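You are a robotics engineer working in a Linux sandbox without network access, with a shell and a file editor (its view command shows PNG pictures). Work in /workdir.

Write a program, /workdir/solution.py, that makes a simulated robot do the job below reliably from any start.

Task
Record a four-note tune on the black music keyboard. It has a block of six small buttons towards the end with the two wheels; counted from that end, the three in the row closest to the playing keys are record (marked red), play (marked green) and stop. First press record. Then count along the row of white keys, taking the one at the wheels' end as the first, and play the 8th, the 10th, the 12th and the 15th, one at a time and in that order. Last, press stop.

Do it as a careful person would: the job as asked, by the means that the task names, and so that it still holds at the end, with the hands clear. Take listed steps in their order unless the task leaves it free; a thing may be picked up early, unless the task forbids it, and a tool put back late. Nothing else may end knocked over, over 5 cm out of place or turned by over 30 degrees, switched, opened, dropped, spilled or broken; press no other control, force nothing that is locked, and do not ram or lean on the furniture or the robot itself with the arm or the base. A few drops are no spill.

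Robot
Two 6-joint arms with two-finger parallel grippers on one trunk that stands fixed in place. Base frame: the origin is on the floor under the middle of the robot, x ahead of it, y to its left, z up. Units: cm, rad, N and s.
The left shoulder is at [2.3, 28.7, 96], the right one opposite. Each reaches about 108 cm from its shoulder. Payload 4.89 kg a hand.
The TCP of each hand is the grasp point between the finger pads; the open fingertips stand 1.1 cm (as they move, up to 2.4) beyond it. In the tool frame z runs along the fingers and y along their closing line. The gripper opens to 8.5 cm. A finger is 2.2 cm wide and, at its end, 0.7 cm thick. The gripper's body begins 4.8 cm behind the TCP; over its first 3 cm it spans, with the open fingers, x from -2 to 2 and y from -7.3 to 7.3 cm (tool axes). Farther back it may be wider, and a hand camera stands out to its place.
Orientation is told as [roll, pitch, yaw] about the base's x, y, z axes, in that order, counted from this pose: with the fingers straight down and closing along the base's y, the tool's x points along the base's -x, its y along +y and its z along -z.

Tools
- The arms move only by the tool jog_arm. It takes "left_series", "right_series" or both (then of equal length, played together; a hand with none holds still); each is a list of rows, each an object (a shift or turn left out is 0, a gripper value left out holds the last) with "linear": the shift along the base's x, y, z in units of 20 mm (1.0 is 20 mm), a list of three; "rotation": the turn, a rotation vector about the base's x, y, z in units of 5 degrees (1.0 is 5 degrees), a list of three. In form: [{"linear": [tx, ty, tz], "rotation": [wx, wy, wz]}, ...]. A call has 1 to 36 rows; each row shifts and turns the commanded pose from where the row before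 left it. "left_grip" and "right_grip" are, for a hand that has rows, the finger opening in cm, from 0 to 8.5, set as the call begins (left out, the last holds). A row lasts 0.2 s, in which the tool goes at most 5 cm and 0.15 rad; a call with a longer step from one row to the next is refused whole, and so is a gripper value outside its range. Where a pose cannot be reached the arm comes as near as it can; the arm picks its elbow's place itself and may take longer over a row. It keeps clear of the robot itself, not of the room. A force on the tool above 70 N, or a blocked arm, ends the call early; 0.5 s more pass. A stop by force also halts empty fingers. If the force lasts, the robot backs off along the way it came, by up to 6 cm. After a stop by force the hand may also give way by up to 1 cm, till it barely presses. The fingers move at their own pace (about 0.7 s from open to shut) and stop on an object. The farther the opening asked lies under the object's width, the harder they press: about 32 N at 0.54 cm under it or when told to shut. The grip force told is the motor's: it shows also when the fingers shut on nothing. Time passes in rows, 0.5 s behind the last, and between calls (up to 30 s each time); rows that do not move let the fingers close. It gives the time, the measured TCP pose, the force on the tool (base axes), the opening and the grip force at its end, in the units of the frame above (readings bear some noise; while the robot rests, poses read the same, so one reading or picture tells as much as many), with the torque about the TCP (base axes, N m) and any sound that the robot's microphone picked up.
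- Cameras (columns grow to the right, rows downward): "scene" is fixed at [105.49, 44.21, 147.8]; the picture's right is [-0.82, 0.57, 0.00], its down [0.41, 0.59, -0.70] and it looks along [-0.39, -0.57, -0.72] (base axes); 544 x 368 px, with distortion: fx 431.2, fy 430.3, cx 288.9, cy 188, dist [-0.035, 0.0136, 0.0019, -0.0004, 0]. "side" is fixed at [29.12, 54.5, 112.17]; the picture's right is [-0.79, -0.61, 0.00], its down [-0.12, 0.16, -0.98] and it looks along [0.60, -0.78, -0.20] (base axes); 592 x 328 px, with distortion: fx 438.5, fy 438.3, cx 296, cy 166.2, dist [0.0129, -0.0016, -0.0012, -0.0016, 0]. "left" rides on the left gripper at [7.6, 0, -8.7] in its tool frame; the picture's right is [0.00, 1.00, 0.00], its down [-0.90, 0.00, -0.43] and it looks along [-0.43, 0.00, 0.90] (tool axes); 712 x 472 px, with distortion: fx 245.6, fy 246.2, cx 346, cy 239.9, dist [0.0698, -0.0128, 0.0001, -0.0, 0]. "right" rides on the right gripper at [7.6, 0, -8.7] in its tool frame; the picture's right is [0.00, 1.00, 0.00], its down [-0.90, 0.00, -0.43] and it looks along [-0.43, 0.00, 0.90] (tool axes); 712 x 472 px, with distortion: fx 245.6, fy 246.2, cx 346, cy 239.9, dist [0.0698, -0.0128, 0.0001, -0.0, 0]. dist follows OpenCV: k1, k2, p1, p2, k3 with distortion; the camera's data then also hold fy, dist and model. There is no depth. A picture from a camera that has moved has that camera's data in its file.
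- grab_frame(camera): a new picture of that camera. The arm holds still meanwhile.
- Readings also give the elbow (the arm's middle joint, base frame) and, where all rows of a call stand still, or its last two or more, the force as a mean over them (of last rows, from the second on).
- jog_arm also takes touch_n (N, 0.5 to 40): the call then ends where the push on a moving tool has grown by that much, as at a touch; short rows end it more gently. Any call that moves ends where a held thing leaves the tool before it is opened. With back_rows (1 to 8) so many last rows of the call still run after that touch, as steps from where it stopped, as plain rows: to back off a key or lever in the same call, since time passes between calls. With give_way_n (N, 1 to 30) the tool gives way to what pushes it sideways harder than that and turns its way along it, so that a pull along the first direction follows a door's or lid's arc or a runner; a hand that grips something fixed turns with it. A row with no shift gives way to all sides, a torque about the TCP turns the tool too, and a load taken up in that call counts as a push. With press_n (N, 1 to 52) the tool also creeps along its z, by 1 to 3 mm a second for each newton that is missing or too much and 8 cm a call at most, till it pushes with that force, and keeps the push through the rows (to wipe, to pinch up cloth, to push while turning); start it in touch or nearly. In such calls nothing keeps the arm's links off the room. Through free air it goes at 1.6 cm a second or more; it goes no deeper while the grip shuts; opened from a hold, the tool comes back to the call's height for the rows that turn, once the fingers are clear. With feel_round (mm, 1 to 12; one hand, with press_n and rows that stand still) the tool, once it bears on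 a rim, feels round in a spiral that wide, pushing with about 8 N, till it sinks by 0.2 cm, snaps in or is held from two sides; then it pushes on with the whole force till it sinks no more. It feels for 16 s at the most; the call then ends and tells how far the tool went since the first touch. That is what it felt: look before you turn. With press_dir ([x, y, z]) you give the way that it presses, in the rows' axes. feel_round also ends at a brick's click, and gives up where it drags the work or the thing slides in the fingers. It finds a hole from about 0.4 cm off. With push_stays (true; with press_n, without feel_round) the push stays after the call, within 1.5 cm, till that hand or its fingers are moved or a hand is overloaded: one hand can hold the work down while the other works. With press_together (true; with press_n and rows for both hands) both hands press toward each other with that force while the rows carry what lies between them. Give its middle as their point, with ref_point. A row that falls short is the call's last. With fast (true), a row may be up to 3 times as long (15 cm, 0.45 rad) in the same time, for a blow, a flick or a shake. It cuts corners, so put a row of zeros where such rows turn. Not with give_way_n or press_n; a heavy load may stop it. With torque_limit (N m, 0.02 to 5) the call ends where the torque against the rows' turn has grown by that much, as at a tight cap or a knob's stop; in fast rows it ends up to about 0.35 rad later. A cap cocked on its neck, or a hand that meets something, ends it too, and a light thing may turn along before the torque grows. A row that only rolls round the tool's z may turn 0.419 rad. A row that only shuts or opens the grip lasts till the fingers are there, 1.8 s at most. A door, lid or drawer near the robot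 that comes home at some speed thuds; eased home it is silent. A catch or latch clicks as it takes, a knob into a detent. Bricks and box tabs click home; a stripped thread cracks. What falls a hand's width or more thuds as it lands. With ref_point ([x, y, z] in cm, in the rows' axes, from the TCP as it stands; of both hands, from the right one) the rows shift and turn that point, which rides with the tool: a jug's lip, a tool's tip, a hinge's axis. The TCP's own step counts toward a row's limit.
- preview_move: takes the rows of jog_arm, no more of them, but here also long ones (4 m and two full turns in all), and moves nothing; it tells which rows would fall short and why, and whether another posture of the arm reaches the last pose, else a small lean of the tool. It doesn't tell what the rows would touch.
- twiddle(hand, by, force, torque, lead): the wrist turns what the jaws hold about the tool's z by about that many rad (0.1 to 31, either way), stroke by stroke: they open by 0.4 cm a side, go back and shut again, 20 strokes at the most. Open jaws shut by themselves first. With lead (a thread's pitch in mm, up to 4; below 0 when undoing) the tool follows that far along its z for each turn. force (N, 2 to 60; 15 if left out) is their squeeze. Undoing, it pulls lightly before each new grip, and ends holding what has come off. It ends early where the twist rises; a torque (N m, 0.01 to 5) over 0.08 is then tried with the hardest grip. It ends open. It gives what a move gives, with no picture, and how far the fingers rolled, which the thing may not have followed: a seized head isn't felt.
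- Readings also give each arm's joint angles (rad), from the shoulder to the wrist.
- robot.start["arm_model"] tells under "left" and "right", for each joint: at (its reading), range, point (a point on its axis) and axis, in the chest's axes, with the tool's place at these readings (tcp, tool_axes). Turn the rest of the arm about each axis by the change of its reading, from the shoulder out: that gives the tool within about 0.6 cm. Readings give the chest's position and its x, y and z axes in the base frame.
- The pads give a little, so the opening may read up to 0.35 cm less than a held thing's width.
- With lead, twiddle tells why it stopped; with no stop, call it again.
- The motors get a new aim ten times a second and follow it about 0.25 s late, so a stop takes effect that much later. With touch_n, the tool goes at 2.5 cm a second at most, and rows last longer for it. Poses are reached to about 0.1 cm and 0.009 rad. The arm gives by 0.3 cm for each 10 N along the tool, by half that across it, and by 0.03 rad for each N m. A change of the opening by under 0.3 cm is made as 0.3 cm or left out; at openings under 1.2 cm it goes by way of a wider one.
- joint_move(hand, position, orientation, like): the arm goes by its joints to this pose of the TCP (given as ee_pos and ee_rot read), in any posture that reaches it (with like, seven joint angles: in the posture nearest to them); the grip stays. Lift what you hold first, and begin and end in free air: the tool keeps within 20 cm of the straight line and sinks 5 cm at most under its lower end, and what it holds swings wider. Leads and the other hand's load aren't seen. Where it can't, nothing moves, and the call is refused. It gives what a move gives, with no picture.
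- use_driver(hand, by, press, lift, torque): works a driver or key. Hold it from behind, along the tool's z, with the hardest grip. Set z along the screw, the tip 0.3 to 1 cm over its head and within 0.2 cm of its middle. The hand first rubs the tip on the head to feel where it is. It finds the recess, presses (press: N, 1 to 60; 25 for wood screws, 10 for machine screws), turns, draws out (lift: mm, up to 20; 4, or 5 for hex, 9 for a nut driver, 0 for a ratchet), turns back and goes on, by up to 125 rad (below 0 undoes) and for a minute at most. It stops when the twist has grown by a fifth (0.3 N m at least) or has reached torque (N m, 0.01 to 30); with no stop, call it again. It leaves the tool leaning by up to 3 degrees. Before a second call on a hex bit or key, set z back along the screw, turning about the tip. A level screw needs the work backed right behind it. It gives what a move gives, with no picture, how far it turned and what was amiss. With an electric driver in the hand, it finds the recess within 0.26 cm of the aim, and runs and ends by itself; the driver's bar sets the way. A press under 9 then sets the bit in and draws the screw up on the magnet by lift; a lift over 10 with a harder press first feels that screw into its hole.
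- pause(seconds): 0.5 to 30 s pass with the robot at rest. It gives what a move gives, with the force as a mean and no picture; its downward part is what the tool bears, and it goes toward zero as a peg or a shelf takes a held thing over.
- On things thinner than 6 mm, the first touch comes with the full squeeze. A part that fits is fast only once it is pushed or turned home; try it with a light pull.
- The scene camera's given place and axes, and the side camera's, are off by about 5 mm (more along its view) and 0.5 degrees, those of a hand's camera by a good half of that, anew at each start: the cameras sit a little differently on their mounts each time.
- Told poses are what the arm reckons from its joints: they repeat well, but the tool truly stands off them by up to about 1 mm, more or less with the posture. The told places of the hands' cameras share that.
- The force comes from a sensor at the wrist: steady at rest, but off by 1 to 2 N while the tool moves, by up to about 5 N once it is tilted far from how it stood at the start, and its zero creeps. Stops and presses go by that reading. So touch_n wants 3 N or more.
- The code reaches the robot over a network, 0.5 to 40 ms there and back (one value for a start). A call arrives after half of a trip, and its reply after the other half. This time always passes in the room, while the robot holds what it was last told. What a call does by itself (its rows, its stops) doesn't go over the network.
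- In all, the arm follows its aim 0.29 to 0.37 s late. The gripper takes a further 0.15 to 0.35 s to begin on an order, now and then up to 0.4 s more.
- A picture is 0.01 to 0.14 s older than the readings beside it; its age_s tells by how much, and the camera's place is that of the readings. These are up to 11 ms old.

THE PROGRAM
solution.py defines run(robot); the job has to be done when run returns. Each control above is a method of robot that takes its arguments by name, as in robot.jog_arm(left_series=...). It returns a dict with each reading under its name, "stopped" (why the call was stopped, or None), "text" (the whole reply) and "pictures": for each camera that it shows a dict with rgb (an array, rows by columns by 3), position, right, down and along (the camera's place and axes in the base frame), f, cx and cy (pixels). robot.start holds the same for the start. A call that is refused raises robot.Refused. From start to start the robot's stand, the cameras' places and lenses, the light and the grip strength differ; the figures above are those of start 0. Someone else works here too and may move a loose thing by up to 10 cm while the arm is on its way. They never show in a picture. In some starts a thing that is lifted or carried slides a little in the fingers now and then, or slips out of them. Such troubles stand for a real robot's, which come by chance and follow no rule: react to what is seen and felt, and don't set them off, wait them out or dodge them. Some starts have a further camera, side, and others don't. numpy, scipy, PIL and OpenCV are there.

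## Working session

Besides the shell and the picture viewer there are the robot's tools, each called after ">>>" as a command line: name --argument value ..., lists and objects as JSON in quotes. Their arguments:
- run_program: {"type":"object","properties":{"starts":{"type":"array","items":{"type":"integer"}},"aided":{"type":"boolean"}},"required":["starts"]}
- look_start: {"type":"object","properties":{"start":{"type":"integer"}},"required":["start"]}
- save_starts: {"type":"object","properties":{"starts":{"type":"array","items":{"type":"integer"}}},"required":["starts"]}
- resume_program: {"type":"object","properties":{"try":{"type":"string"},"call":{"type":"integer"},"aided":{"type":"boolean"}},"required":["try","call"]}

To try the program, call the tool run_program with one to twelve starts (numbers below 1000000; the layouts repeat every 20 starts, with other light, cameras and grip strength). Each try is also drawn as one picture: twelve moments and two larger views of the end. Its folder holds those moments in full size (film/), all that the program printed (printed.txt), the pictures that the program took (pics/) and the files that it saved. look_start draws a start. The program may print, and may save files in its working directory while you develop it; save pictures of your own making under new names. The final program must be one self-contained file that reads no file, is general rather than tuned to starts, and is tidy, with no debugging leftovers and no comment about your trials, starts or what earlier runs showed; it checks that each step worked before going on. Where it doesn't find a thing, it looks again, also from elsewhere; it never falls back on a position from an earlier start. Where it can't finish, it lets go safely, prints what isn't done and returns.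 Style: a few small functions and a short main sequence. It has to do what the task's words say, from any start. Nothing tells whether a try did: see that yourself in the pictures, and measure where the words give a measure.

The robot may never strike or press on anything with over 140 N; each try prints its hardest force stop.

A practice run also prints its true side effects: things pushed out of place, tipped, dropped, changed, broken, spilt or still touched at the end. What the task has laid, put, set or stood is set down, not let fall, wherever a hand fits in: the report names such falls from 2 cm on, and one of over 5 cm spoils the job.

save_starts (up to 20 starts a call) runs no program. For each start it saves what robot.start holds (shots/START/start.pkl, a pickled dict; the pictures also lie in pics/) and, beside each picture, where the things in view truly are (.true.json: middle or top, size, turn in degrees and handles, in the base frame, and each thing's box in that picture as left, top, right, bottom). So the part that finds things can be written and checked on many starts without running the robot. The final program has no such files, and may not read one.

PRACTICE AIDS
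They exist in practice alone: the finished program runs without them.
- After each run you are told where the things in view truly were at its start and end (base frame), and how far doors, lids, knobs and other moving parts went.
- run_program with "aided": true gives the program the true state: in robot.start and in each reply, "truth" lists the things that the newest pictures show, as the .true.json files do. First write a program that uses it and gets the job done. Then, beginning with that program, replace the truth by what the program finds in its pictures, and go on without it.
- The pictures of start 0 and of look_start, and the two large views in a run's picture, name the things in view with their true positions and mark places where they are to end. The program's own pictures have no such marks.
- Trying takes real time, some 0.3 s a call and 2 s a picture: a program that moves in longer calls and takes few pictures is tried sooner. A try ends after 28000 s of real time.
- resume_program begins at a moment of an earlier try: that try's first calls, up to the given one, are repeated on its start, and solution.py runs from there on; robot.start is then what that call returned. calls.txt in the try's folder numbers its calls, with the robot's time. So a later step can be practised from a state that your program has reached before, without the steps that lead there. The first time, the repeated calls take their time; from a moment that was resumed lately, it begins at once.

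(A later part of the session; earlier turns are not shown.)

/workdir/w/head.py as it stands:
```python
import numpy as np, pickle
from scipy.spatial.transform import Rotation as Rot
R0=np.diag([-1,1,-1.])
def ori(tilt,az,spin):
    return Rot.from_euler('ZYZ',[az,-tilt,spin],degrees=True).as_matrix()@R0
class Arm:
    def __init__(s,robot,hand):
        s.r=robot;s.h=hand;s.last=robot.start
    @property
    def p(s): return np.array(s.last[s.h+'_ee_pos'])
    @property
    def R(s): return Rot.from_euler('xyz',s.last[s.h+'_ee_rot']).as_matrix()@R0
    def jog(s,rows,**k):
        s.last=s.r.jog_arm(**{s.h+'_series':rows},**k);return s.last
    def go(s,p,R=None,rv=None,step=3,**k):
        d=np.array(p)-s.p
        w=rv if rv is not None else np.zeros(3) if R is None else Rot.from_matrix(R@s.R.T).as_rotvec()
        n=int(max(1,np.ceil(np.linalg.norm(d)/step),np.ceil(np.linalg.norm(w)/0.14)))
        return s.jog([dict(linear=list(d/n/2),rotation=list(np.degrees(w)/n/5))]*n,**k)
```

```bash
cd /workdir; cat shots/*/pics/*.true.json | grep -o '"name": "[^"]*"' | sort | uniq -c | grep -v ' key"' ; cat w/head.py > solution.py; cat >> solution.py <<'E'
def run(robot):
    T={t['name']:t for t in robot.start['truth']}
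    log=[]
    b=Arm(robot,'right');b.go([48,-45,108])
    a=Arm(robot,'left');a.last=b.last
    def snap(tag):
        g=robot.grab_frame(camera='left');log.append((tag,g['pictures']['left'],{k:v for k,v in a.last.items() if k.startswith('left')}))
        for t in g['truth']: T.setdefault(t['name'],t)
    a.go([56,12,110],left_grip=0)
    a.go([56,12,110],rv=np.array([0,0,np.radians(-175)]))
    a.go([65,12,106],ori(40,0,180));snap('survey')
    R=ori(40,-1.7,180)
    H=lambda n:np.array(T[n]['handles'][0])
    c3=H('C3 piano key')
    def over():
        a.go(c3+[-7,-3,12],R);snap('over')
    over()
    for n in ['keyboard record button','C3 piano key','E3 piano key','G3 piano key','C4 piano key','keyboard stop button']:
        key='piano' in n
        Rr=R if key else ori(40,5,180)
        t=H(n)+[-0.7-0.5*key,0,2.5]
        if not key:
            a.go(t+[-6,0,6],Rr);snap('close '+n)
        a.go(t+[0,0,4],Rr);a.go(t+[0,0,1.5],Rr)
        if key: snap('hover '+n)
        a.go(t+[0,0,1.5],Rr);p0=a.p
        r=a.jog([dict(linear=[0,0,-0.05])]*36,touch_n=5 if key else 6);print(n,np.round(p0-t,2),np.round(a.p-t,2),r['left_wrist_force'],r['left_joint angles'][6],r.get('heard'),bool(r['stopped']))
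        r=a.go(a.p+[0,0,6]);print(r.get('heard'))
        over()
    pickle.dump((log,T),open('log.pkl','wb'))
E
```

```text
     28 "name": "chequered mouse pad"
      4 "name": "coaster"
     36 "name": "computer mouse"
     24 "name": "end of the coiled cable"
     80 "name": "keyboard record button"
     80 "name": "keyboard stop button"
     32 "name": "main mouse button"
     36 "name": "menu mouse button"
      4 "name": "modulation wheel"
      4 "name": "pitch wheel"
      8 "name": "scroll wheel"
     32 "name": "travel mug lid"
     20 "name": "travel mug"
      8 "name": "vape pen"
```

>>> run_program --starts '[1,3,4,8,9,14]' --aided true

```text
start 1: the program ran to its end; ended at 89 s after 57 calls; force stops 0; side effects: none; picture: runs/006_start1/film.png
truly, at the start (base frame, cm): keyboard record button middle [95.7, 19.4, 81.2], slid to -0.0 (shut 0.0, open 0.2); C3 piano key middle [82.0, 8.1, 79.2], turned to -0.0 degrees (shut 0.0, open 3.0); E3 piano key middle [81.9, 3.0, 79.2], turned to -0.0 degrees (shut 0.0, open 3.0); G3 piano key middle [81.6, -1.5, 79.2], turned to -0.0 degrees (shut 0.0, open 3.0); C4 piano key middle [81.5, -8.4, 79.2], turned to -0.0 degrees (shut 0.0, open 3.0); keyboard stop button middle [95.5, 11.4, 81.2], slid to -0.0 (shut 0.0, open 0.2); computer mouse middle [65.4, -13.8, 76.3], turned -89.0 degrees; menu mouse button middle [68.7, -15.0, 76.4], slid to -0.0 (shut 0.0, open 0.1); control key middle [62.4, 21.4, 75.6], slid to -0.0 (shut 0.0, open 0.1); fn key middle [62.3, 19.3, 75.6], slid to -0.0 (shut 0.0, open 0.1); alt key middle [62.3, 17.2, 75.6], slid to -0.0 (shut 0.0, open 0.1); main mouse button middle [68.7, -12.4, 76.3], slid to -0.0 (shut 0.0, open 0.1); shift key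 middle [64.1, 20.4, 75.7], slid to -0.0 (shut 0.0, open 0.1); letter z key middle [64.1, 17.4, 75.7], slid to -0.0 (shut 0.0, open 0.1); letter x key middle [64.0, 15.5, 75.7], slid to -0.0 (shut 0.0, open 0.1); chequered mouse pad middle [68.4, -17.8, 75.1], turned -91.0 degrees
truly, at the end (base frame, cm): keyboard record button middle [95.7, 19.4, 81.2], slid to -0.0 (shut 0.0, open 0.2); C3 piano key middle [82.0, 8.1, 79.2], turned to -0.0 degrees (shut 0.0, open 3.0); E3 piano key middle [81.9, 3.0, 79.2], turned to -0.0 degrees (shut 0.0, open 3.0); G3 piano key middle [81.6, -1.5, 79.2], turned to -0.0 degrees (shut 0.0, open 3.0); C4 piano key middle [81.5, -8.4, 79.2], turned to -0.0 degrees (shut 0.0, open 3.0); keyboard stop button middle [95.5, 11.4, 81.2], slid to -0.0 (shut 0.0, open 0.2); function nine key middle [70.9, 4.1, 76.1], slid to -0.0 (shut 0.0, open 0.1); function eight key middle [71.0, 5.9, 76.1], slid to -0.0 (shut 0.0, open 0.1); nine key middle [69.1, 4.6, 76.0], slid to -0.0 (shut 0.0, open 0.1); function ten key middle [70.9, 2.2, 76.1], slid to -0.0 (shut 0.0, open 0.1); eight key middle [69.2, 6.5, 76.0], slid to -0.0 (shut 0.0, open 0.1); function seven key middle [71.0, 7.8, 76.1], slid to -0.0 (shut 0.0, open 0.1); zero key middle [69.1, 2.7, 76.0], slid to -0.0 (shut 0.0, open 0.1); seven key middle [69.2, 8.3, 76.0], slid to -0.0 (shut 0.0, open 0.1); letter i key middle [67.4, 5.6, 75.9], slid to -0.0 (shut 0.0, open 0.1); letter o key middle [67.3, 3.7, 75.9], slid to -0.0 (shut 0.0, open 0.1)
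truly, parts that move: keyboard record button slides from 0 (shut) to 2 (open) mm: -0 at the start, -0 to 1.5 on the way, -0 at the end; C3 piano key turns from 0 (shut) to 3 (open) degrees: -0 at the start, -0 to 2.8 on the way, -0 at the end; E3 piano key turns from 0 (shut) to 3 (open) degrees: -0 at the start, -0 to 2.8 on the way, -0 at the end; G3 piano key turns from 0 (shut) to 3 (open) degrees: -0 at the start, -0 to 2.8 on the way, -0 at the end; C4 piano key turns from 0 (shut) to 3 (open) degrees: -0 at the start, -0 to 2.8 on the way, -0 at the end; keyboard stop button slides from 0 (shut) to 2 (open) mm: -0 at the start, -0 to 1.5 on the way, -0 at the end; menu mouse button slides from 0 (shut) to 1 (open) mm: -0 at the start, -0 to -0 on the way, -0 at the end; control key slides from 0 (shut) to 1 (open) mm: -0 at the start, -0 to -0 on the way, -0 at the end
keyboard record button [0.02 0.   1.47] [-0.01  0.   -0.02] [0.1, 2.0, 1.7] -2.969 click True
None
C3 piano key [-0.02  0.    1.54] [-0.03  0.01 -0.75] [0.6, 1.4, 1.2] -2.899 click True
None
E3 piano key [ 0.   -0.02  1.46] [ 0.   -0.03 -0.74] [0.7, 1.5, 1.3] -2.847 click True
None
G3 piano key [-0.01  0.06  1.49] [-0.01  0.04 -0.74] [0.4, 1.5, 1.7] -2.793 click True
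None
C4 piano key [0.05 0.   1.4 ] [ 0.05  0.   -0.73] [-0.7, 1.8, 1.9] -2.716 click True
None
keyboard stop button [ 0.04 -0.05  1.47] [ 0.03 -0.04  0.02] [-0.6, 2.5, 3.0] -2.883 click True
None

start 3: the program ran to its end; ended at 94 s after 57 calls; force stops 0; side effects: none; picture: runs/006_start3/film.png
truly, at the start (base frame, cm): keyboard record button middle [100.7, 9.4, 81.2], slid to -0.0 (shut 0.0, open 0.2); C3 piano key middle [87.0, -1.9, 79.2], turned to -0.0 degrees (shut 0.0, open 3.0); E3 piano key middle [86.9, -7.1, 79.2], turned to -0.0 degrees (shut 0.0, open 3.0); G3 piano key middle [86.6, -11.5, 79.2], turned to -0.0 degrees (shut 0.0, open 3.0); C4 piano key middle [86.5, -18.4, 79.2], turned to -0.0 degrees (shut 0.0, open 3.0); keyboard stop button middle [100.5, 1.4, 81.2], slid to -0.0 (shut 0.0, open 0.2); end of the coiled cable middle [59.6, -43.3, 75.6], turned -79.0 degrees; control key middle [67.4, 11.4, 75.6], slid to -0.0 (shut 0.0, open 0.1); fn key middle [67.3, 9.3, 75.6], slid to -0.0 (shut 0.0, open 0.1); computer mouse middle [70.4, -23.8, 76.3], turned -89.0 degrees; shift key middle [69.1, 10.4, 75.7], slid to -0.0 (shut 0.0, open 0.1); travel mug lid middle [81.9, 38.4, 100.5], turned -90.0 degrees; menu mouse button middle [73.7, -25.0, 76.4], slid to -0.0 (shut 0.0, open 0.1); caps key middle [70.9, 10.8, 75.8], slid to -0.0 (shut 0.0, open 0.1); chequered mouse pad middle [73.4, -27.8, 75.1], turned -91.0 degrees; scroll wheel middle [73.3, -23.7, 76.6], turned to -0.0 degrees (shut 0.0, open 360.0)
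truly, at the end (base frame, cm): keyboard record button middle [100.7, 9.4, 81.2], slid to -0.0 (shut 0.0, open 0.2); C3 piano key middle [87.0, -1.9, 79.2], turned to -0.0 degrees (shut 0.0, open 3.0); E3 piano key middle [86.9, -7.1, 79.2], turned to -0.0 degrees (shut 0.0, open 3.0); G3 piano key middle [86.6, -11.5, 79.2], turned to -0.0 degrees (shut 0.0, open 3.0); C4 piano key middle [86.5, -18.4, 79.2], turned to -0.0 degrees (shut 0.0, open 3.0); keyboard stop button middle [100.5, 1.4, 81.2], slid to -0.0 (shut 0.0, open 0.2); function nine key middle [75.9, -5.9, 76.1], slid to -0.0 (shut 0.0, open 0.1); function eight key middle [76.0, -4.1, 76.1], slid to -0.0 (shut 0.0, open 0.1); nine key middle [74.1, -5.4, 76.0], slid to -0.0 (shut 0.0, open 0.1); function ten key middle [75.9, -7.8, 76.1], slid to -0.0 (shut 0.0, open 0.1); eight key middle [74.2, -3.5, 76.0], slid to -0.0 (shut 0.0, open 0.1); function seven key middle [76.0, -2.2, 76.1], slid to -0.0 (shut 0.0, open 0.1); zero key middle [74.1, -7.3, 76.0], slid to -0.0 (shut 0.0, open 0.1); seven key middle [74.2, -1.7, 76.0], slid to -0.0 (shut 0.0, open 0.1); letter i key middle [72.4, -4.4, 75.9], slid to -0.0 (shut 0.0, open 0.1); letter o key middle [72.3, -6.3, 75.9], slid to -0.0 (shut 0.0, open 0.1)
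truly, parts that move: keyboard record button slides from 0 (shut) to 2 (open) mm: -0 at the start, -0 to 1.5 on the way, -0 at the end; C3 piano key turns from 0 (shut) to 3 (open) degrees: -0 at the start, -0 to 2.8 on the way, -0 at the end; E3 piano key turns from 0 (shut) to 3 (open) degrees: -0 at the start, -0 to 2.8 on the way, -0 at the end; G3 piano key turns from 0 (shut) to 3 (open) degrees: -0 at the start, -0 to 2.8 on the way, -0 at the end; C4 piano key turns from 0 (shut) to 3 (open) degrees: -0 at the start, -0 to 2.8 on the way, -0 at the end; keyboard stop button slides from 0 (shut) to 2 (open) mm: -0 at the start, -0 to 1.5 on the way, -0 at the end; control key slides from 0 (shut) to 1 (open) mm: -0 at the start, -0 to -0 on the way, -0 at the end; fn key slides from 0 (shut) to 1 (open) mm: -0 at the start, -0 to -0 on the way, -0 at the end
keyboard record button [0.01 0.04 1.45] [-0.02 -0.02 -0.17] [0.9, -0.1, 2.3] -2.882 click True
None
C3 piano key [ 0.02 -0.03  1.53] [ 0.01 -0.06 -0.89] [0.9, -0.8, 1.8] -2.813 click True
None
E3 piano key [-0.06  0.04  1.49] [-0.04  0.01 -0.89] [0.7, -0.6, 2.3] -2.766 click True
None
G3 piano key [ 0.   -0.04  1.52] [ 0.03 -0.03 -0.87] [0.8, -0.3, 2.2] -2.723 click True
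None
C4 piano key [0.03 0.01 1.55] [ 0.02 -0.02 -0.89] [0.1, -0.2, 2.3] -2.662 click True
None
keyboard stop button [0.02 0.   1.54] [ 0.06  0.01 -0.15] [0.5, -0.3, 2.1] -2.806 click True
None

start 4: the program ran to its end; ended at 88 s after 57 calls; force stops 0; side effects: none; picture: runs/006_start4/film.png
truly, at the start (base frame, cm): keyboard record button middle [95.7, 19.4, 81.2], slid to -0.0 (shut 0.0, open 0.2); C3 piano key middle [82.0, 8.1, 79.2], turned to -0.0 degrees (shut 0.0, open 3.0); E3 piano key middle [81.9, 3.0, 79.2], turned to -0.0 degrees (shut 0.0, open 3.0); G3 piano key middle [81.6, -1.5, 79.2], turned to -0.0 degrees (shut 0.0, open 3.0); C4 piano key middle [81.5, -8.4, 79.2], turned to -0.0 degrees (shut 0.0, open 3.0); keyboard stop button middle [95.5, 11.4, 81.2], slid to -0.0 (shut 0.0, open 0.2); travel mug lid middle [76.9, 48.4, 100.5], turned -90.0 degrees; travel mug middle [75.3, 50.0, 86.0], turned -90.0 degrees; pitch wheel middle [85.8, 34.5, 78.5], turned to 0.0 degrees (shut -35.0, open 35.0); C2 piano key middle [82.5, 24.5, 79.2], turned to -0.0 degrees (shut 0.0, open 3.0); modulation wheel middle [85.7, 30.7, 78.5], turned to 0.0 degrees (shut 0.0, open 70.0); D2 piano key middle [82.4, 22.0, 79.2], turned to -0.0 degrees (shut 0.0, open 3.0); coaster middle [76.9, 48.7, 75.2], turned -94.0 degrees; accent key middle [69.6, 21.5, 76.0], slid to -0.0 (shut 0.0, open 0.1); escape key middle [71.3, 21.2, 76.1], slid to -0.0 (shut 0.0, open 0.1); tab key middle [67.7, 21.0, 75.9], slid to -0.0 (shut 0.0, open 0.1)
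truly, at the end (base frame, cm): keyboard record button middle [95.7, 19.4, 81.2], slid to -0.0 (shut 0.0, open 0.2); C3 piano key middle [82.0, 8.1, 79.2], turned to -0.0 degrees (shut 0.0, open 3.0); E3 piano key middle [81.9, 3.0, 79.2], turned to -0.0 degrees (shut 0.0, open 3.0); G3 piano key middle [81.6, -1.5, 79.2], turned to -0.0 degrees (shut 0.0, open 3.0); C4 piano key middle [81.5, -8.4, 79.2], turned to -0.0 degrees (shut 0.0, open 3.0); keyboard stop button middle [95.5, 11.4, 81.2], slid to -0.0 (shut 0.0, open 0.2); function nine key middle [70.9, 4.1, 76.1], slid to -0.0 (shut 0.0, open 0.1); function eight key middle [71.0, 5.9, 76.1], slid to -0.0 (shut 0.0, open 0.1); nine key middle [69.1, 4.6, 76.0], slid to -0.0 (shut 0.0, open 0.1); function ten key middle [70.9, 2.2, 76.1], slid to -0.0 (shut 0.0, open 0.1); eight key middle [69.2, 6.5, 76.0], slid to -0.0 (shut 0.0, open 0.1); function seven key middle [71.0, 7.8, 76.1], slid to -0.0 (shut 0.0, open 0.1); zero key middle [69.1, 2.7, 76.0], slid to -0.0 (shut 0.0, open 0.1); seven key middle [69.2, 8.3, 76.0], slid to -0.0 (shut 0.0, open 0.1); letter i key middle [67.4, 5.6, 75.9], slid to -0.0 (shut 0.0, open 0.1); letter o key middle [67.3, 3.7, 75.9], slid to -0.0 (shut 0.0, open 0.1)
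truly, parts that move: keyboard record button slides from 0 (shut) to 2 (open) mm: -0 at the start, -0 to 1.4 on the way, -0 at the end; C3 piano key turns from 0 (shut) to 3 (open) degrees: -0 at the start, -0 to 2.8 on the way, -0 at the end; E3 piano key turns from 0 (shut) to 3 (open) degrees: -0 at the start, -0 to 2.8 on the way, -0 at the end; G3 piano key turns from 0 (shut) to 3 (open) degrees: -0 at the start, -0 to 2.8 on the way, -0 at the end; C4 piano key turns from 0 (shut) to 3 (open) degrees: -0 at the start, -0 to 2.8 on the way, -0 at the end; keyboard stop button slides from 0 (shut) to 2 (open) mm: -0 at the start, -0 to 1.5 on the way, -0 at the end; pitch wheel turns from -35 (shut) to 35 (open) degrees: 0 at the start, 0 to 0 on the way, 0 at the end; C2 piano key turns from 0 (shut) to 3 (open) degrees: -0 at the start, -0 to -0 on the way, -0 at the end
keyboard record button [-0.01  0.    1.43] [-0.04  0.01 -0.19] [-1.6, 2.7, 0.5] -2.969 click True
None
C3 piano key [0.02 0.01 1.52] [ 0.    0.03 -0.91] [-1.9, 2.3, -0.2] -2.904 click True
None
E3 piano key [0.   0.01 1.5 ] [ 0.    0.03 -0.93] [-1.2, 2.4, -0.5] -2.848 click True
None
G3 piano key [0.   0.03 1.49] [-0.02  0.03 -0.91] [-1.1, 2.6, -0.3] -2.794 click True
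None
C4 piano key [-0.01 -0.06  1.51] [ 0.01 -0.08 -0.92] [-1.7, 2.6, 0.4] -2.719 click True
None
keyboard stop button [0.05 0.09 1.48] [-0.03  0.06 -0.2 ] [-1.9, 2.9, 0.5] -2.885 click True
None

start 8: the program ran to its end; ended at 89 s after 57 calls; force stops 0; side effects: none; picture: runs/006_start8/film.png
truly, at the start (base frame, cm): keyboard record button middle [95.7, 14.4, 81.2], slid to -0.0 (shut 0.0, open 0.2); C3 piano key middle [82.0, 3.1, 79.2], turned to -0.0 degrees (shut 0.0, open 3.0); E3 piano key middle [81.9, -2.0, 79.2], turned to -0.0 degrees (shut 0.0, open 3.0); G3 piano key middle [81.6, -6.5, 79.2], turned to -0.0 degrees (shut 0.0, open 3.0); C4 piano key middle [81.5, -13.4, 79.2], turned to -0.0 degrees (shut 0.0, open 3.0); keyboard stop button middle [95.5, 6.4, 81.2], slid to -0.0 (shut 0.0, open 0.2); travel mug lid middle [76.9, 43.4, 100.5], turned -90.0 degrees; end of the coiled cable middle [54.6, -38.3, 75.6], turned -79.0 degrees; computer mouse middle [65.4, -18.8, 76.3], turned -89.0 degrees; menu mouse button middle [68.7, -20.0, 76.4], slid to -0.0 (shut 0.0, open 0.1); chequered mouse pad middle [68.4, -22.8, 75.1], turned -91.0 degrees; main mouse button middle [68.7, -17.4, 76.3], slid to -0.0 (shut 0.0, open 0.1); control key middle [62.4, 16.4, 75.6], slid to -0.0 (shut 0.0, open 0.1); travel mug middle [75.3, 45.0, 86.0], turned -90.0 degrees; shift key middle [64.1, 15.4, 75.7], slid to -0.0 (shut 0.0, open 0.1); fn key middle [62.3, 14.3, 75.6], slid to -0.0 (shut 0.0, open 0.1)
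truly, at the end (base frame, cm): keyboard record button middle [95.7, 14.4, 81.2], slid to -0.0 (shut 0.0, open 0.2); C3 piano key middle [82.0, 3.1, 79.2], turned to -0.0 degrees (shut 0.0, open 3.0); E3 piano key middle [81.9, -2.0, 79.2], turned to -0.0 degrees (shut 0.0, open 3.0); G3 piano key middle [81.6, -6.5, 79.2], turned to -0.0 degrees (shut 0.0, open 3.0); C4 piano key middle [81.5, -13.4, 79.2], turned to -0.0 degrees (shut 0.0, open 3.0); keyboard stop button middle [95.5, 6.4, 81.2], slid to -0.0 (shut 0.0, open 0.2); function nine key middle [70.9, -0.9, 76.1], slid to -0.0 (shut 0.0, open 0.1); function eight key middle [71.0, 0.9, 76.1], slid to -0.0 (shut 0.0, open 0.1); nine key middle [69.1, -0.4, 76.0], slid to -0.0 (shut 0.0, open 0.1); function ten key middle [70.9, -2.8, 76.1], slid to -0.0 (shut 0.0, open 0.1); eight key middle [69.2, 1.5, 76.0], slid to -0.0 (shut 0.0, open 0.1); function seven key middle [71.0, 2.8, 76.1], slid to -0.0 (shut 0.0, open 0.1); zero key middle [69.1, -2.3, 76.0], slid to -0.0 (shut 0.0, open 0.1); seven key middle [69.2, 3.3, 76.0], slid to -0.0 (shut 0.0, open 0.1); letter i key middle [67.4, 0.6, 75.9], slid to -0.0 (shut 0.0, open 0.1); letter o key middle [67.3, -1.3, 75.9], slid to -0.0 (shut 0.0, open 0.1)
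truly, parts that move: keyboard record button slides from 0 (shut) to 2 (open) mm: -0 at the start, -0 to 1.5 on the way, -0 at the end; C3 piano key turns from 0 (shut) to 3 (open) degrees: -0 at the start, -0 to 2.8 on the way, -0 at the end; E3 piano key turns from 0 (shut) to 3 (open) degrees: -0 at the start, -0 to 2.8 on the way, -0 at the end; G3 piano key turns from 0 (shut) to 3 (open) degrees: -0 at the start, -0 to 2.8 on the way, -0 at the end; C4 piano key turns from 0 (shut) to 3 (open) degrees: -0 at the start, -0 to 2.8 on the way, -0 at the end; keyboard stop button slides from 0 (shut) to 2 (open) mm: -0 at the start, -0 to 1.5 on the way, -0 at the end; menu mouse button slides from 0 (shut) to 1 (open) mm: -0 at the start, -0 to -0 on the way, -0 at the end; main mouse button slides from 0 (shut) to 1 (open) mm: -0 at the start, -0 to -0 on the way, -0 at the end
keyboard record button [-0.01 -0.02  1.5 ] [-0.01  0.   -0.21] [0.6, 1.5, 1.5] -2.92 click True
None
C3 piano key [ 0.03 -0.02  1.42] [-0.03  0.01 -0.94] [0.6, 1.9, 1.2] -2.84 click True
None
E3 piano key [ 0.03 -0.07  1.55] [-0.01 -0.07 -0.93] [0.9, 1.9, 1.4] -2.794 click True
None
G3 piano key [-0.02 -0.02  1.52] [ 0.03  0.03 -0.91] [0.9, 1.9, 1.0] -2.742 click True
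None
C4 piano key [0.   0.03 1.48] [ 0.03  0.03 -0.92] [1.1, 1.7, 1.1] -2.667 click True
None
keyboard stop button [0.06 0.07 1.44] [ 0.06  0.05 -0.21] [1.1, 1.8, 1.3] -2.831 click True
None

start 9: the program ran to its end; ended at 90 s after 57 calls; force stops 0; side effects: none; picture: runs/006_start9/film.png
truly, at the start (base frame, cm): keyboard record button middle [100.7, 9.4, 81.2], slid to -0.0 (shut 0.0, open 0.2); C3 piano key middle [87.0, -1.9, 79.2], turned to -0.0 degrees (shut 0.0, open 3.0); E3 piano key middle [86.9, -7.1, 79.2], turned to -0.0 degrees (shut 0.0, open 3.0); G3 piano key middle [86.6, -11.5, 79.2], turned to -0.0 degrees (shut 0.0, open 3.0); C4 piano key middle [86.5, -18.4, 79.2], turned to -0.0 degrees (shut 0.0, open 3.0); keyboard stop button middle [100.5, 1.4, 81.2], slid to -0.0 (shut 0.0, open 0.2); computer mouse middle [70.4, -23.8, 76.3], turned -89.0 degrees; right arrow key middle [66.7, -13.7, 75.6], slid to -0.0 (shut 0.0, open 0.1); down arrow key middle [66.8, -11.8, 75.6], slid to -0.0 (shut 0.0, open 0.1); second shift key middle [68.6, -12.6, 75.7], slid to -0.0 (shut 0.0, open 0.1); up arrow key middle [66.8, -9.9, 75.6], slid to -0.0 (shut 0.0, open 0.1); main mouse button middle [73.7, -22.4, 76.3], slid to -0.0 (shut 0.0, open 0.1); enter key middle [70.4, -13.1, 75.8], slid to -0.0 (shut 0.0, open 0.1); menu mouse button middle [73.7, -25.0, 76.4], slid to -0.0 (shut 0.0, open 0.1); backslash key middle [72.1, -13.8, 75.9], slid to -0.0 (shut 0.0, open 0.1); slash key middle [68.6, -9.5, 75.7], slid to -0.0 (shut 0.0, open 0.1)
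truly, at the end (base frame, cm): keyboard record button middle [100.7, 9.4, 81.2], slid to -0.0 (shut 0.0, open 0.2); C3 piano key middle [87.0, -1.9, 79.2], turned to -0.0 degrees (shut 0.0, open 3.0); E3 piano key middle [86.9, -7.1, 79.2], turned to -0.0 degrees (shut 0.0, open 3.0); G3 piano key middle [86.6, -11.5, 79.2], turned to -0.0 degrees (shut 0.0, open 3.0); C4 piano key middle [86.5, -18.4, 79.2], turned to -0.0 degrees (shut 0.0, open 3.0); keyboard stop button middle [100.5, 1.4, 81.2], slid to -0.0 (shut 0.0, open 0.2); function nine key middle [75.9, -5.9, 76.1], slid to -0.0 (shut 0.0, open 0.1); function eight key middle [76.0, -4.1, 76.1], slid to -0.0 (shut 0.0, open 0.1); nine key middle [74.1, -5.4, 76.0], slid to -0.0 (shut 0.0, open 0.1); function ten key middle [75.9, -7.8, 76.1], slid to -0.0 (shut 0.0, open 0.1); eight key middle [74.2, -3.5, 76.0], slid to -0.0 (shut 0.0, open 0.1); function seven key middle [76.0, -2.2, 76.1], slid to -0.0 (shut 0.0, open 0.1); zero key middle [74.1, -7.3, 76.0], slid to -0.0 (shut 0.0, open 0.1); seven key middle [74.2, -1.7, 76.0], slid to -0.0 (shut 0.0, open 0.1); letter i key middle [72.4, -4.4, 75.9], slid to -0.0 (shut 0.0, open 0.1); letter o key middle [72.3, -6.3, 75.9], slid to -0.0 (shut 0.0, open 0.1)
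truly, parts that move: keyboard record button slides from 0 (shut) to 2 (open) mm: -0 at the start, -0 to 1.5 on the way, -0 at the end; C3 piano key turns from 0 (shut) to 3 (open) degrees: -0 at the start, -0 to 2.8 on the way, -0 at the end; E3 piano key turns from 0 (shut) to 3 (open) degrees: -0 at the start, -0 to 2.8 on the way, -0 at the end; G3 piano key turns from 0 (shut) to 3 (open) degrees: -0 at the start, -0 to 2.8 on the way, -0 at the end; C4 piano key turns from 0 (shut) to 3 (open) degrees: -0 at the start, -0 to 2.8 on the way, -0 at the end; keyboard stop button slides from 0 (shut) to 2 (open) mm: -0 at the start, -0 to 1.5 on the way, -0 at the end; right arrow key slides from 0 (shut) to 1 (open) mm: -0 at the start, -0 to -0 on the way, -0 at the end; down arrow key slides from 0 (shut) to 1 (open) mm: -0 at the start, -0 to -0 on the way, -0 at the end
keyboard record button [-0.02  0.07  1.46] [ 0.    0.04 -0.15] [-0.3, 0.7, 1.2] -2.876 click True
None
C3 piano key [-0.04  0.01  1.43] [-0.04 -0.01 -0.87] [-0.8, 0.8, 1.3] -2.812 click True
None
E3 piano key [-0.03 -0.03  1.55] [-0.01 -0.01 -0.88] [-0.4, 0.3, 1.5] -2.766 click True
None
G3 piano key [ 0.   -0.08  1.46] [-0.02 -0.04 -0.86] [-0.8, 0.3, 1.3] -2.728 click True
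None
C4 piano key [ 0.01 -0.03  1.41] [ 0.01 -0.02 -0.85] [-0.5, 0.7, 1.1] -2.653 click True
None
keyboard stop button [0.   0.04 1.48] [ 0.01  0.02 -0.14] [-0.6, 0.6, 1.4] -2.808 click True
None

start 14: the program ran to its end; ended at 87 s after 57 calls; force stops 0; side effects: none; picture: runs/006_start14/film.png
truly, at the start (base frame, cm): keyboard record button middle [95.7, 14.4, 81.2], slid to -0.0 (shut 0.0, open 0.2); C3 piano key middle [82.0, 3.1, 79.2], turned to -0.0 degrees (shut 0.0, open 3.0); E3 piano key middle [81.9, -2.0, 79.2], turned to -0.0 degrees (shut 0.0, open 3.0); G3 piano key middle [81.6, -6.5, 79.2], turned to -0.0 degrees (shut 0.0, open 3.0); C4 piano key middle [81.5, -13.4, 79.2], turned to -0.0 degrees (shut 0.0, open 3.0); keyboard stop button middle [95.5, 6.4, 81.2], slid to -0.0 (shut 0.0, open 0.2); travel mug lid middle [76.9, 43.4, 100.5], turned -90.0 degrees; computer mouse middle [65.4, -18.8, 76.3], turned -89.0 degrees; menu mouse button middle [68.7, -20.0, 76.4], slid to -0.0 (shut 0.0, open 0.1); main mouse button middle [68.7, -17.4, 76.3], slid to -0.0 (shut 0.0, open 0.1); chequered mouse pad middle [68.4, -22.8, 75.1], turned -91.0 degrees; right arrow key middle [61.7, -8.7, 75.6], slid to -0.0 (shut 0.0, open 0.1); enter key middle [65.4, -8.1, 75.8], slid to -0.0 (shut 0.0, open 0.1); second shift key middle [63.6, -7.5, 75.7], slid to -0.0 (shut 0.0, open 0.1); backslash key middle [67.1, -8.8, 75.9], slid to -0.0 (shut 0.0, open 0.1); end of the coiled cable middle [54.6, -38.3, 75.6], turned -79.0 degrees
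truly, at the end (base frame, cm): keyboard record button middle [95.7, 14.4, 81.2], slid to -0.0 (shut 0.0, open 0.2); C3 piano key middle [82.0, 3.1, 79.2], turned to -0.0 degrees (shut 0.0, open 3.0); E3 piano key middle [81.9, -2.0, 79.2], turned to -0.0 degrees (shut 0.0, open 3.0); G3 piano key middle [81.6, -6.5, 79.2], turned to -0.0 degrees (shut 0.0, open 3.0); C4 piano key middle [81.5, -13.4, 79.2], turned to -0.0 degrees (shut 0.0, open 3.0); keyboard stop button middle [95.5, 6.4, 81.2], slid to -0.0 (shut 0.0, open 0.2); function nine key middle [70.9, -0.9, 76.1], slid to -0.0 (shut 0.0, open 0.1); function eight key middle [71.0, 0.9, 76.1], slid to -0.0 (shut 0.0, open 0.1); nine key middle [69.1, -0.4, 76.0], slid to -0.0 (shut 0.0, open 0.1); function ten key middle [70.9, -2.8, 76.1], slid to -0.0 (shut 0.0, open 0.1); eight key middle [69.2, 1.5, 76.0], slid to -0.0 (shut 0.0, open 0.1); function seven key middle [71.0, 2.8, 76.1], slid to -0.0 (shut 0.0, open 0.1); zero key middle [69.1, -2.3, 76.0], slid to -0.0 (shut 0.0, open 0.1); seven key middle [69.2, 3.3, 76.0], slid to -0.0 (shut 0.0, open 0.1); letter i key middle [67.4, 0.6, 75.9], slid to -0.0 (shut 0.0, open 0.1); letter o key middle [67.3, -1.3, 75.9], slid to -0.0 (shut 0.0, open 0.1)
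truly, parts that move: keyboard record button slides from 0 (shut) to 2 (open) mm: -0 at the start, -0 to 1.5 on the way, -0 at the end; C3 piano key turns from 0 (shut) to 3 (open) degrees: -0 at the start, -0 to 2.8 on the way, -0 at the end; E3 piano key turns from 0 (shut) to 3 (open) degrees: -0 at the start, -0 to 2.8 on the way, -0 at the end; G3 piano key turns from 0 (shut) to 3 (open) degrees: -0 at the start, -0 to 2.8 on the way, -0 at the end; C4 piano key turns from 0 (shut) to 3 (open) degrees: -0 at the start, -0 to 2.8 on the way, -0 at the end; keyboard stop button slides from 0 (shut) to 2 (open) mm: -0 at the start, -0 to 1.5 on the way, -0 at the end; menu mouse button slides from 0 (shut) to 1 (open) mm: -0 at the start, -0 to -0 on the way, -0 at the end; main mouse button slides from 0 (shut) to 1 (open) mm: -0 at the start, -0 to -0 on the way, -0 at the end
keyboard record button [ 0.01 -0.05  1.42] [ 0.03  0.03 -0.17] [1.7, -1.1, 2.8] -2.913 click True
None
C3 piano key [-0.01  0.07  1.45] [-0.02  0.03 -0.89] [2.8, -1.3, 2.5] -2.841 click True
None
E3 piano key [-0.04  0.02  1.44] [ 0.01  0.03 -0.87] [2.6, -1.5, 2.9] -2.796 click True
None
G3 piano key [0.01 0.   1.48] [ 0.02 -0.02 -0.88] [1.4, -2.1, 2.3] -2.742 click True
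None
C4 piano key [ 0.01 -0.01  1.51] [ 0.01 -0.01 -0.87] [2.5, -1.4, 2.7] -2.679 click True
None
keyboard stop button [0.01 0.   1.58] [ 0.04 -0.01 -0.17] [1.1, -0.7, 3.6] -2.84 click True
None
```

```bash
cd /workdir; python3 -c "
import glob,numpy as np,cv2,pickle
from PIL import Image
L=[pickle.load(open(f,'rb'))[0] for f in sorted(glob.glob('runs/006_*/log.pkl'))]
print([t for t,_,_ in L[0]])
Image.fromarray(np.vstack([np.hstack([l[i][1]['rgb'] for i in (0,1,2,4)]) for l in L])).resize((1900,1890)).save('w/a.png')
Image.fromarray(np.vstack([np.hstack([p['rgb'][40:130,380:690] for t,p,_ in [x for x in l if x[0]=='over'][j:j+1] for l in [l]]+[]) for l in L[:1] for j in range(7)])).save('w/b0.png')
Image.fromarray(np.hstack([np.vstack([p['rgb'][30:130,370:670] for t,p,_ in l if t=='over']) for l in L])).save('w/b.png')
"
```

```text
['survey', 'over', 'close keyboard record button', 'over', 'hover C3 piano key', 'over', 'hover E3 piano key', 'over', 'hover G3 piano key', 'over', 'hover C4 piano key', 'over', 'close keyboard stop button', 'over']Traceback (most recent call last):
  File "<string>", line 7, in <module>
    Image.fromarray(np.vstack([np.hstack([p['rgb'][40:130,380:690] for t,p,_ in [x for x in l if x[0]=='over'][j:j+1] for l in [l]]+[]) for l in L[:1] for j in range(7)])).save('w/b0.png')
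                                                                                                                                ^
UnboundLocalError: cannot access local variable 'l' where it is not associated with a value
```

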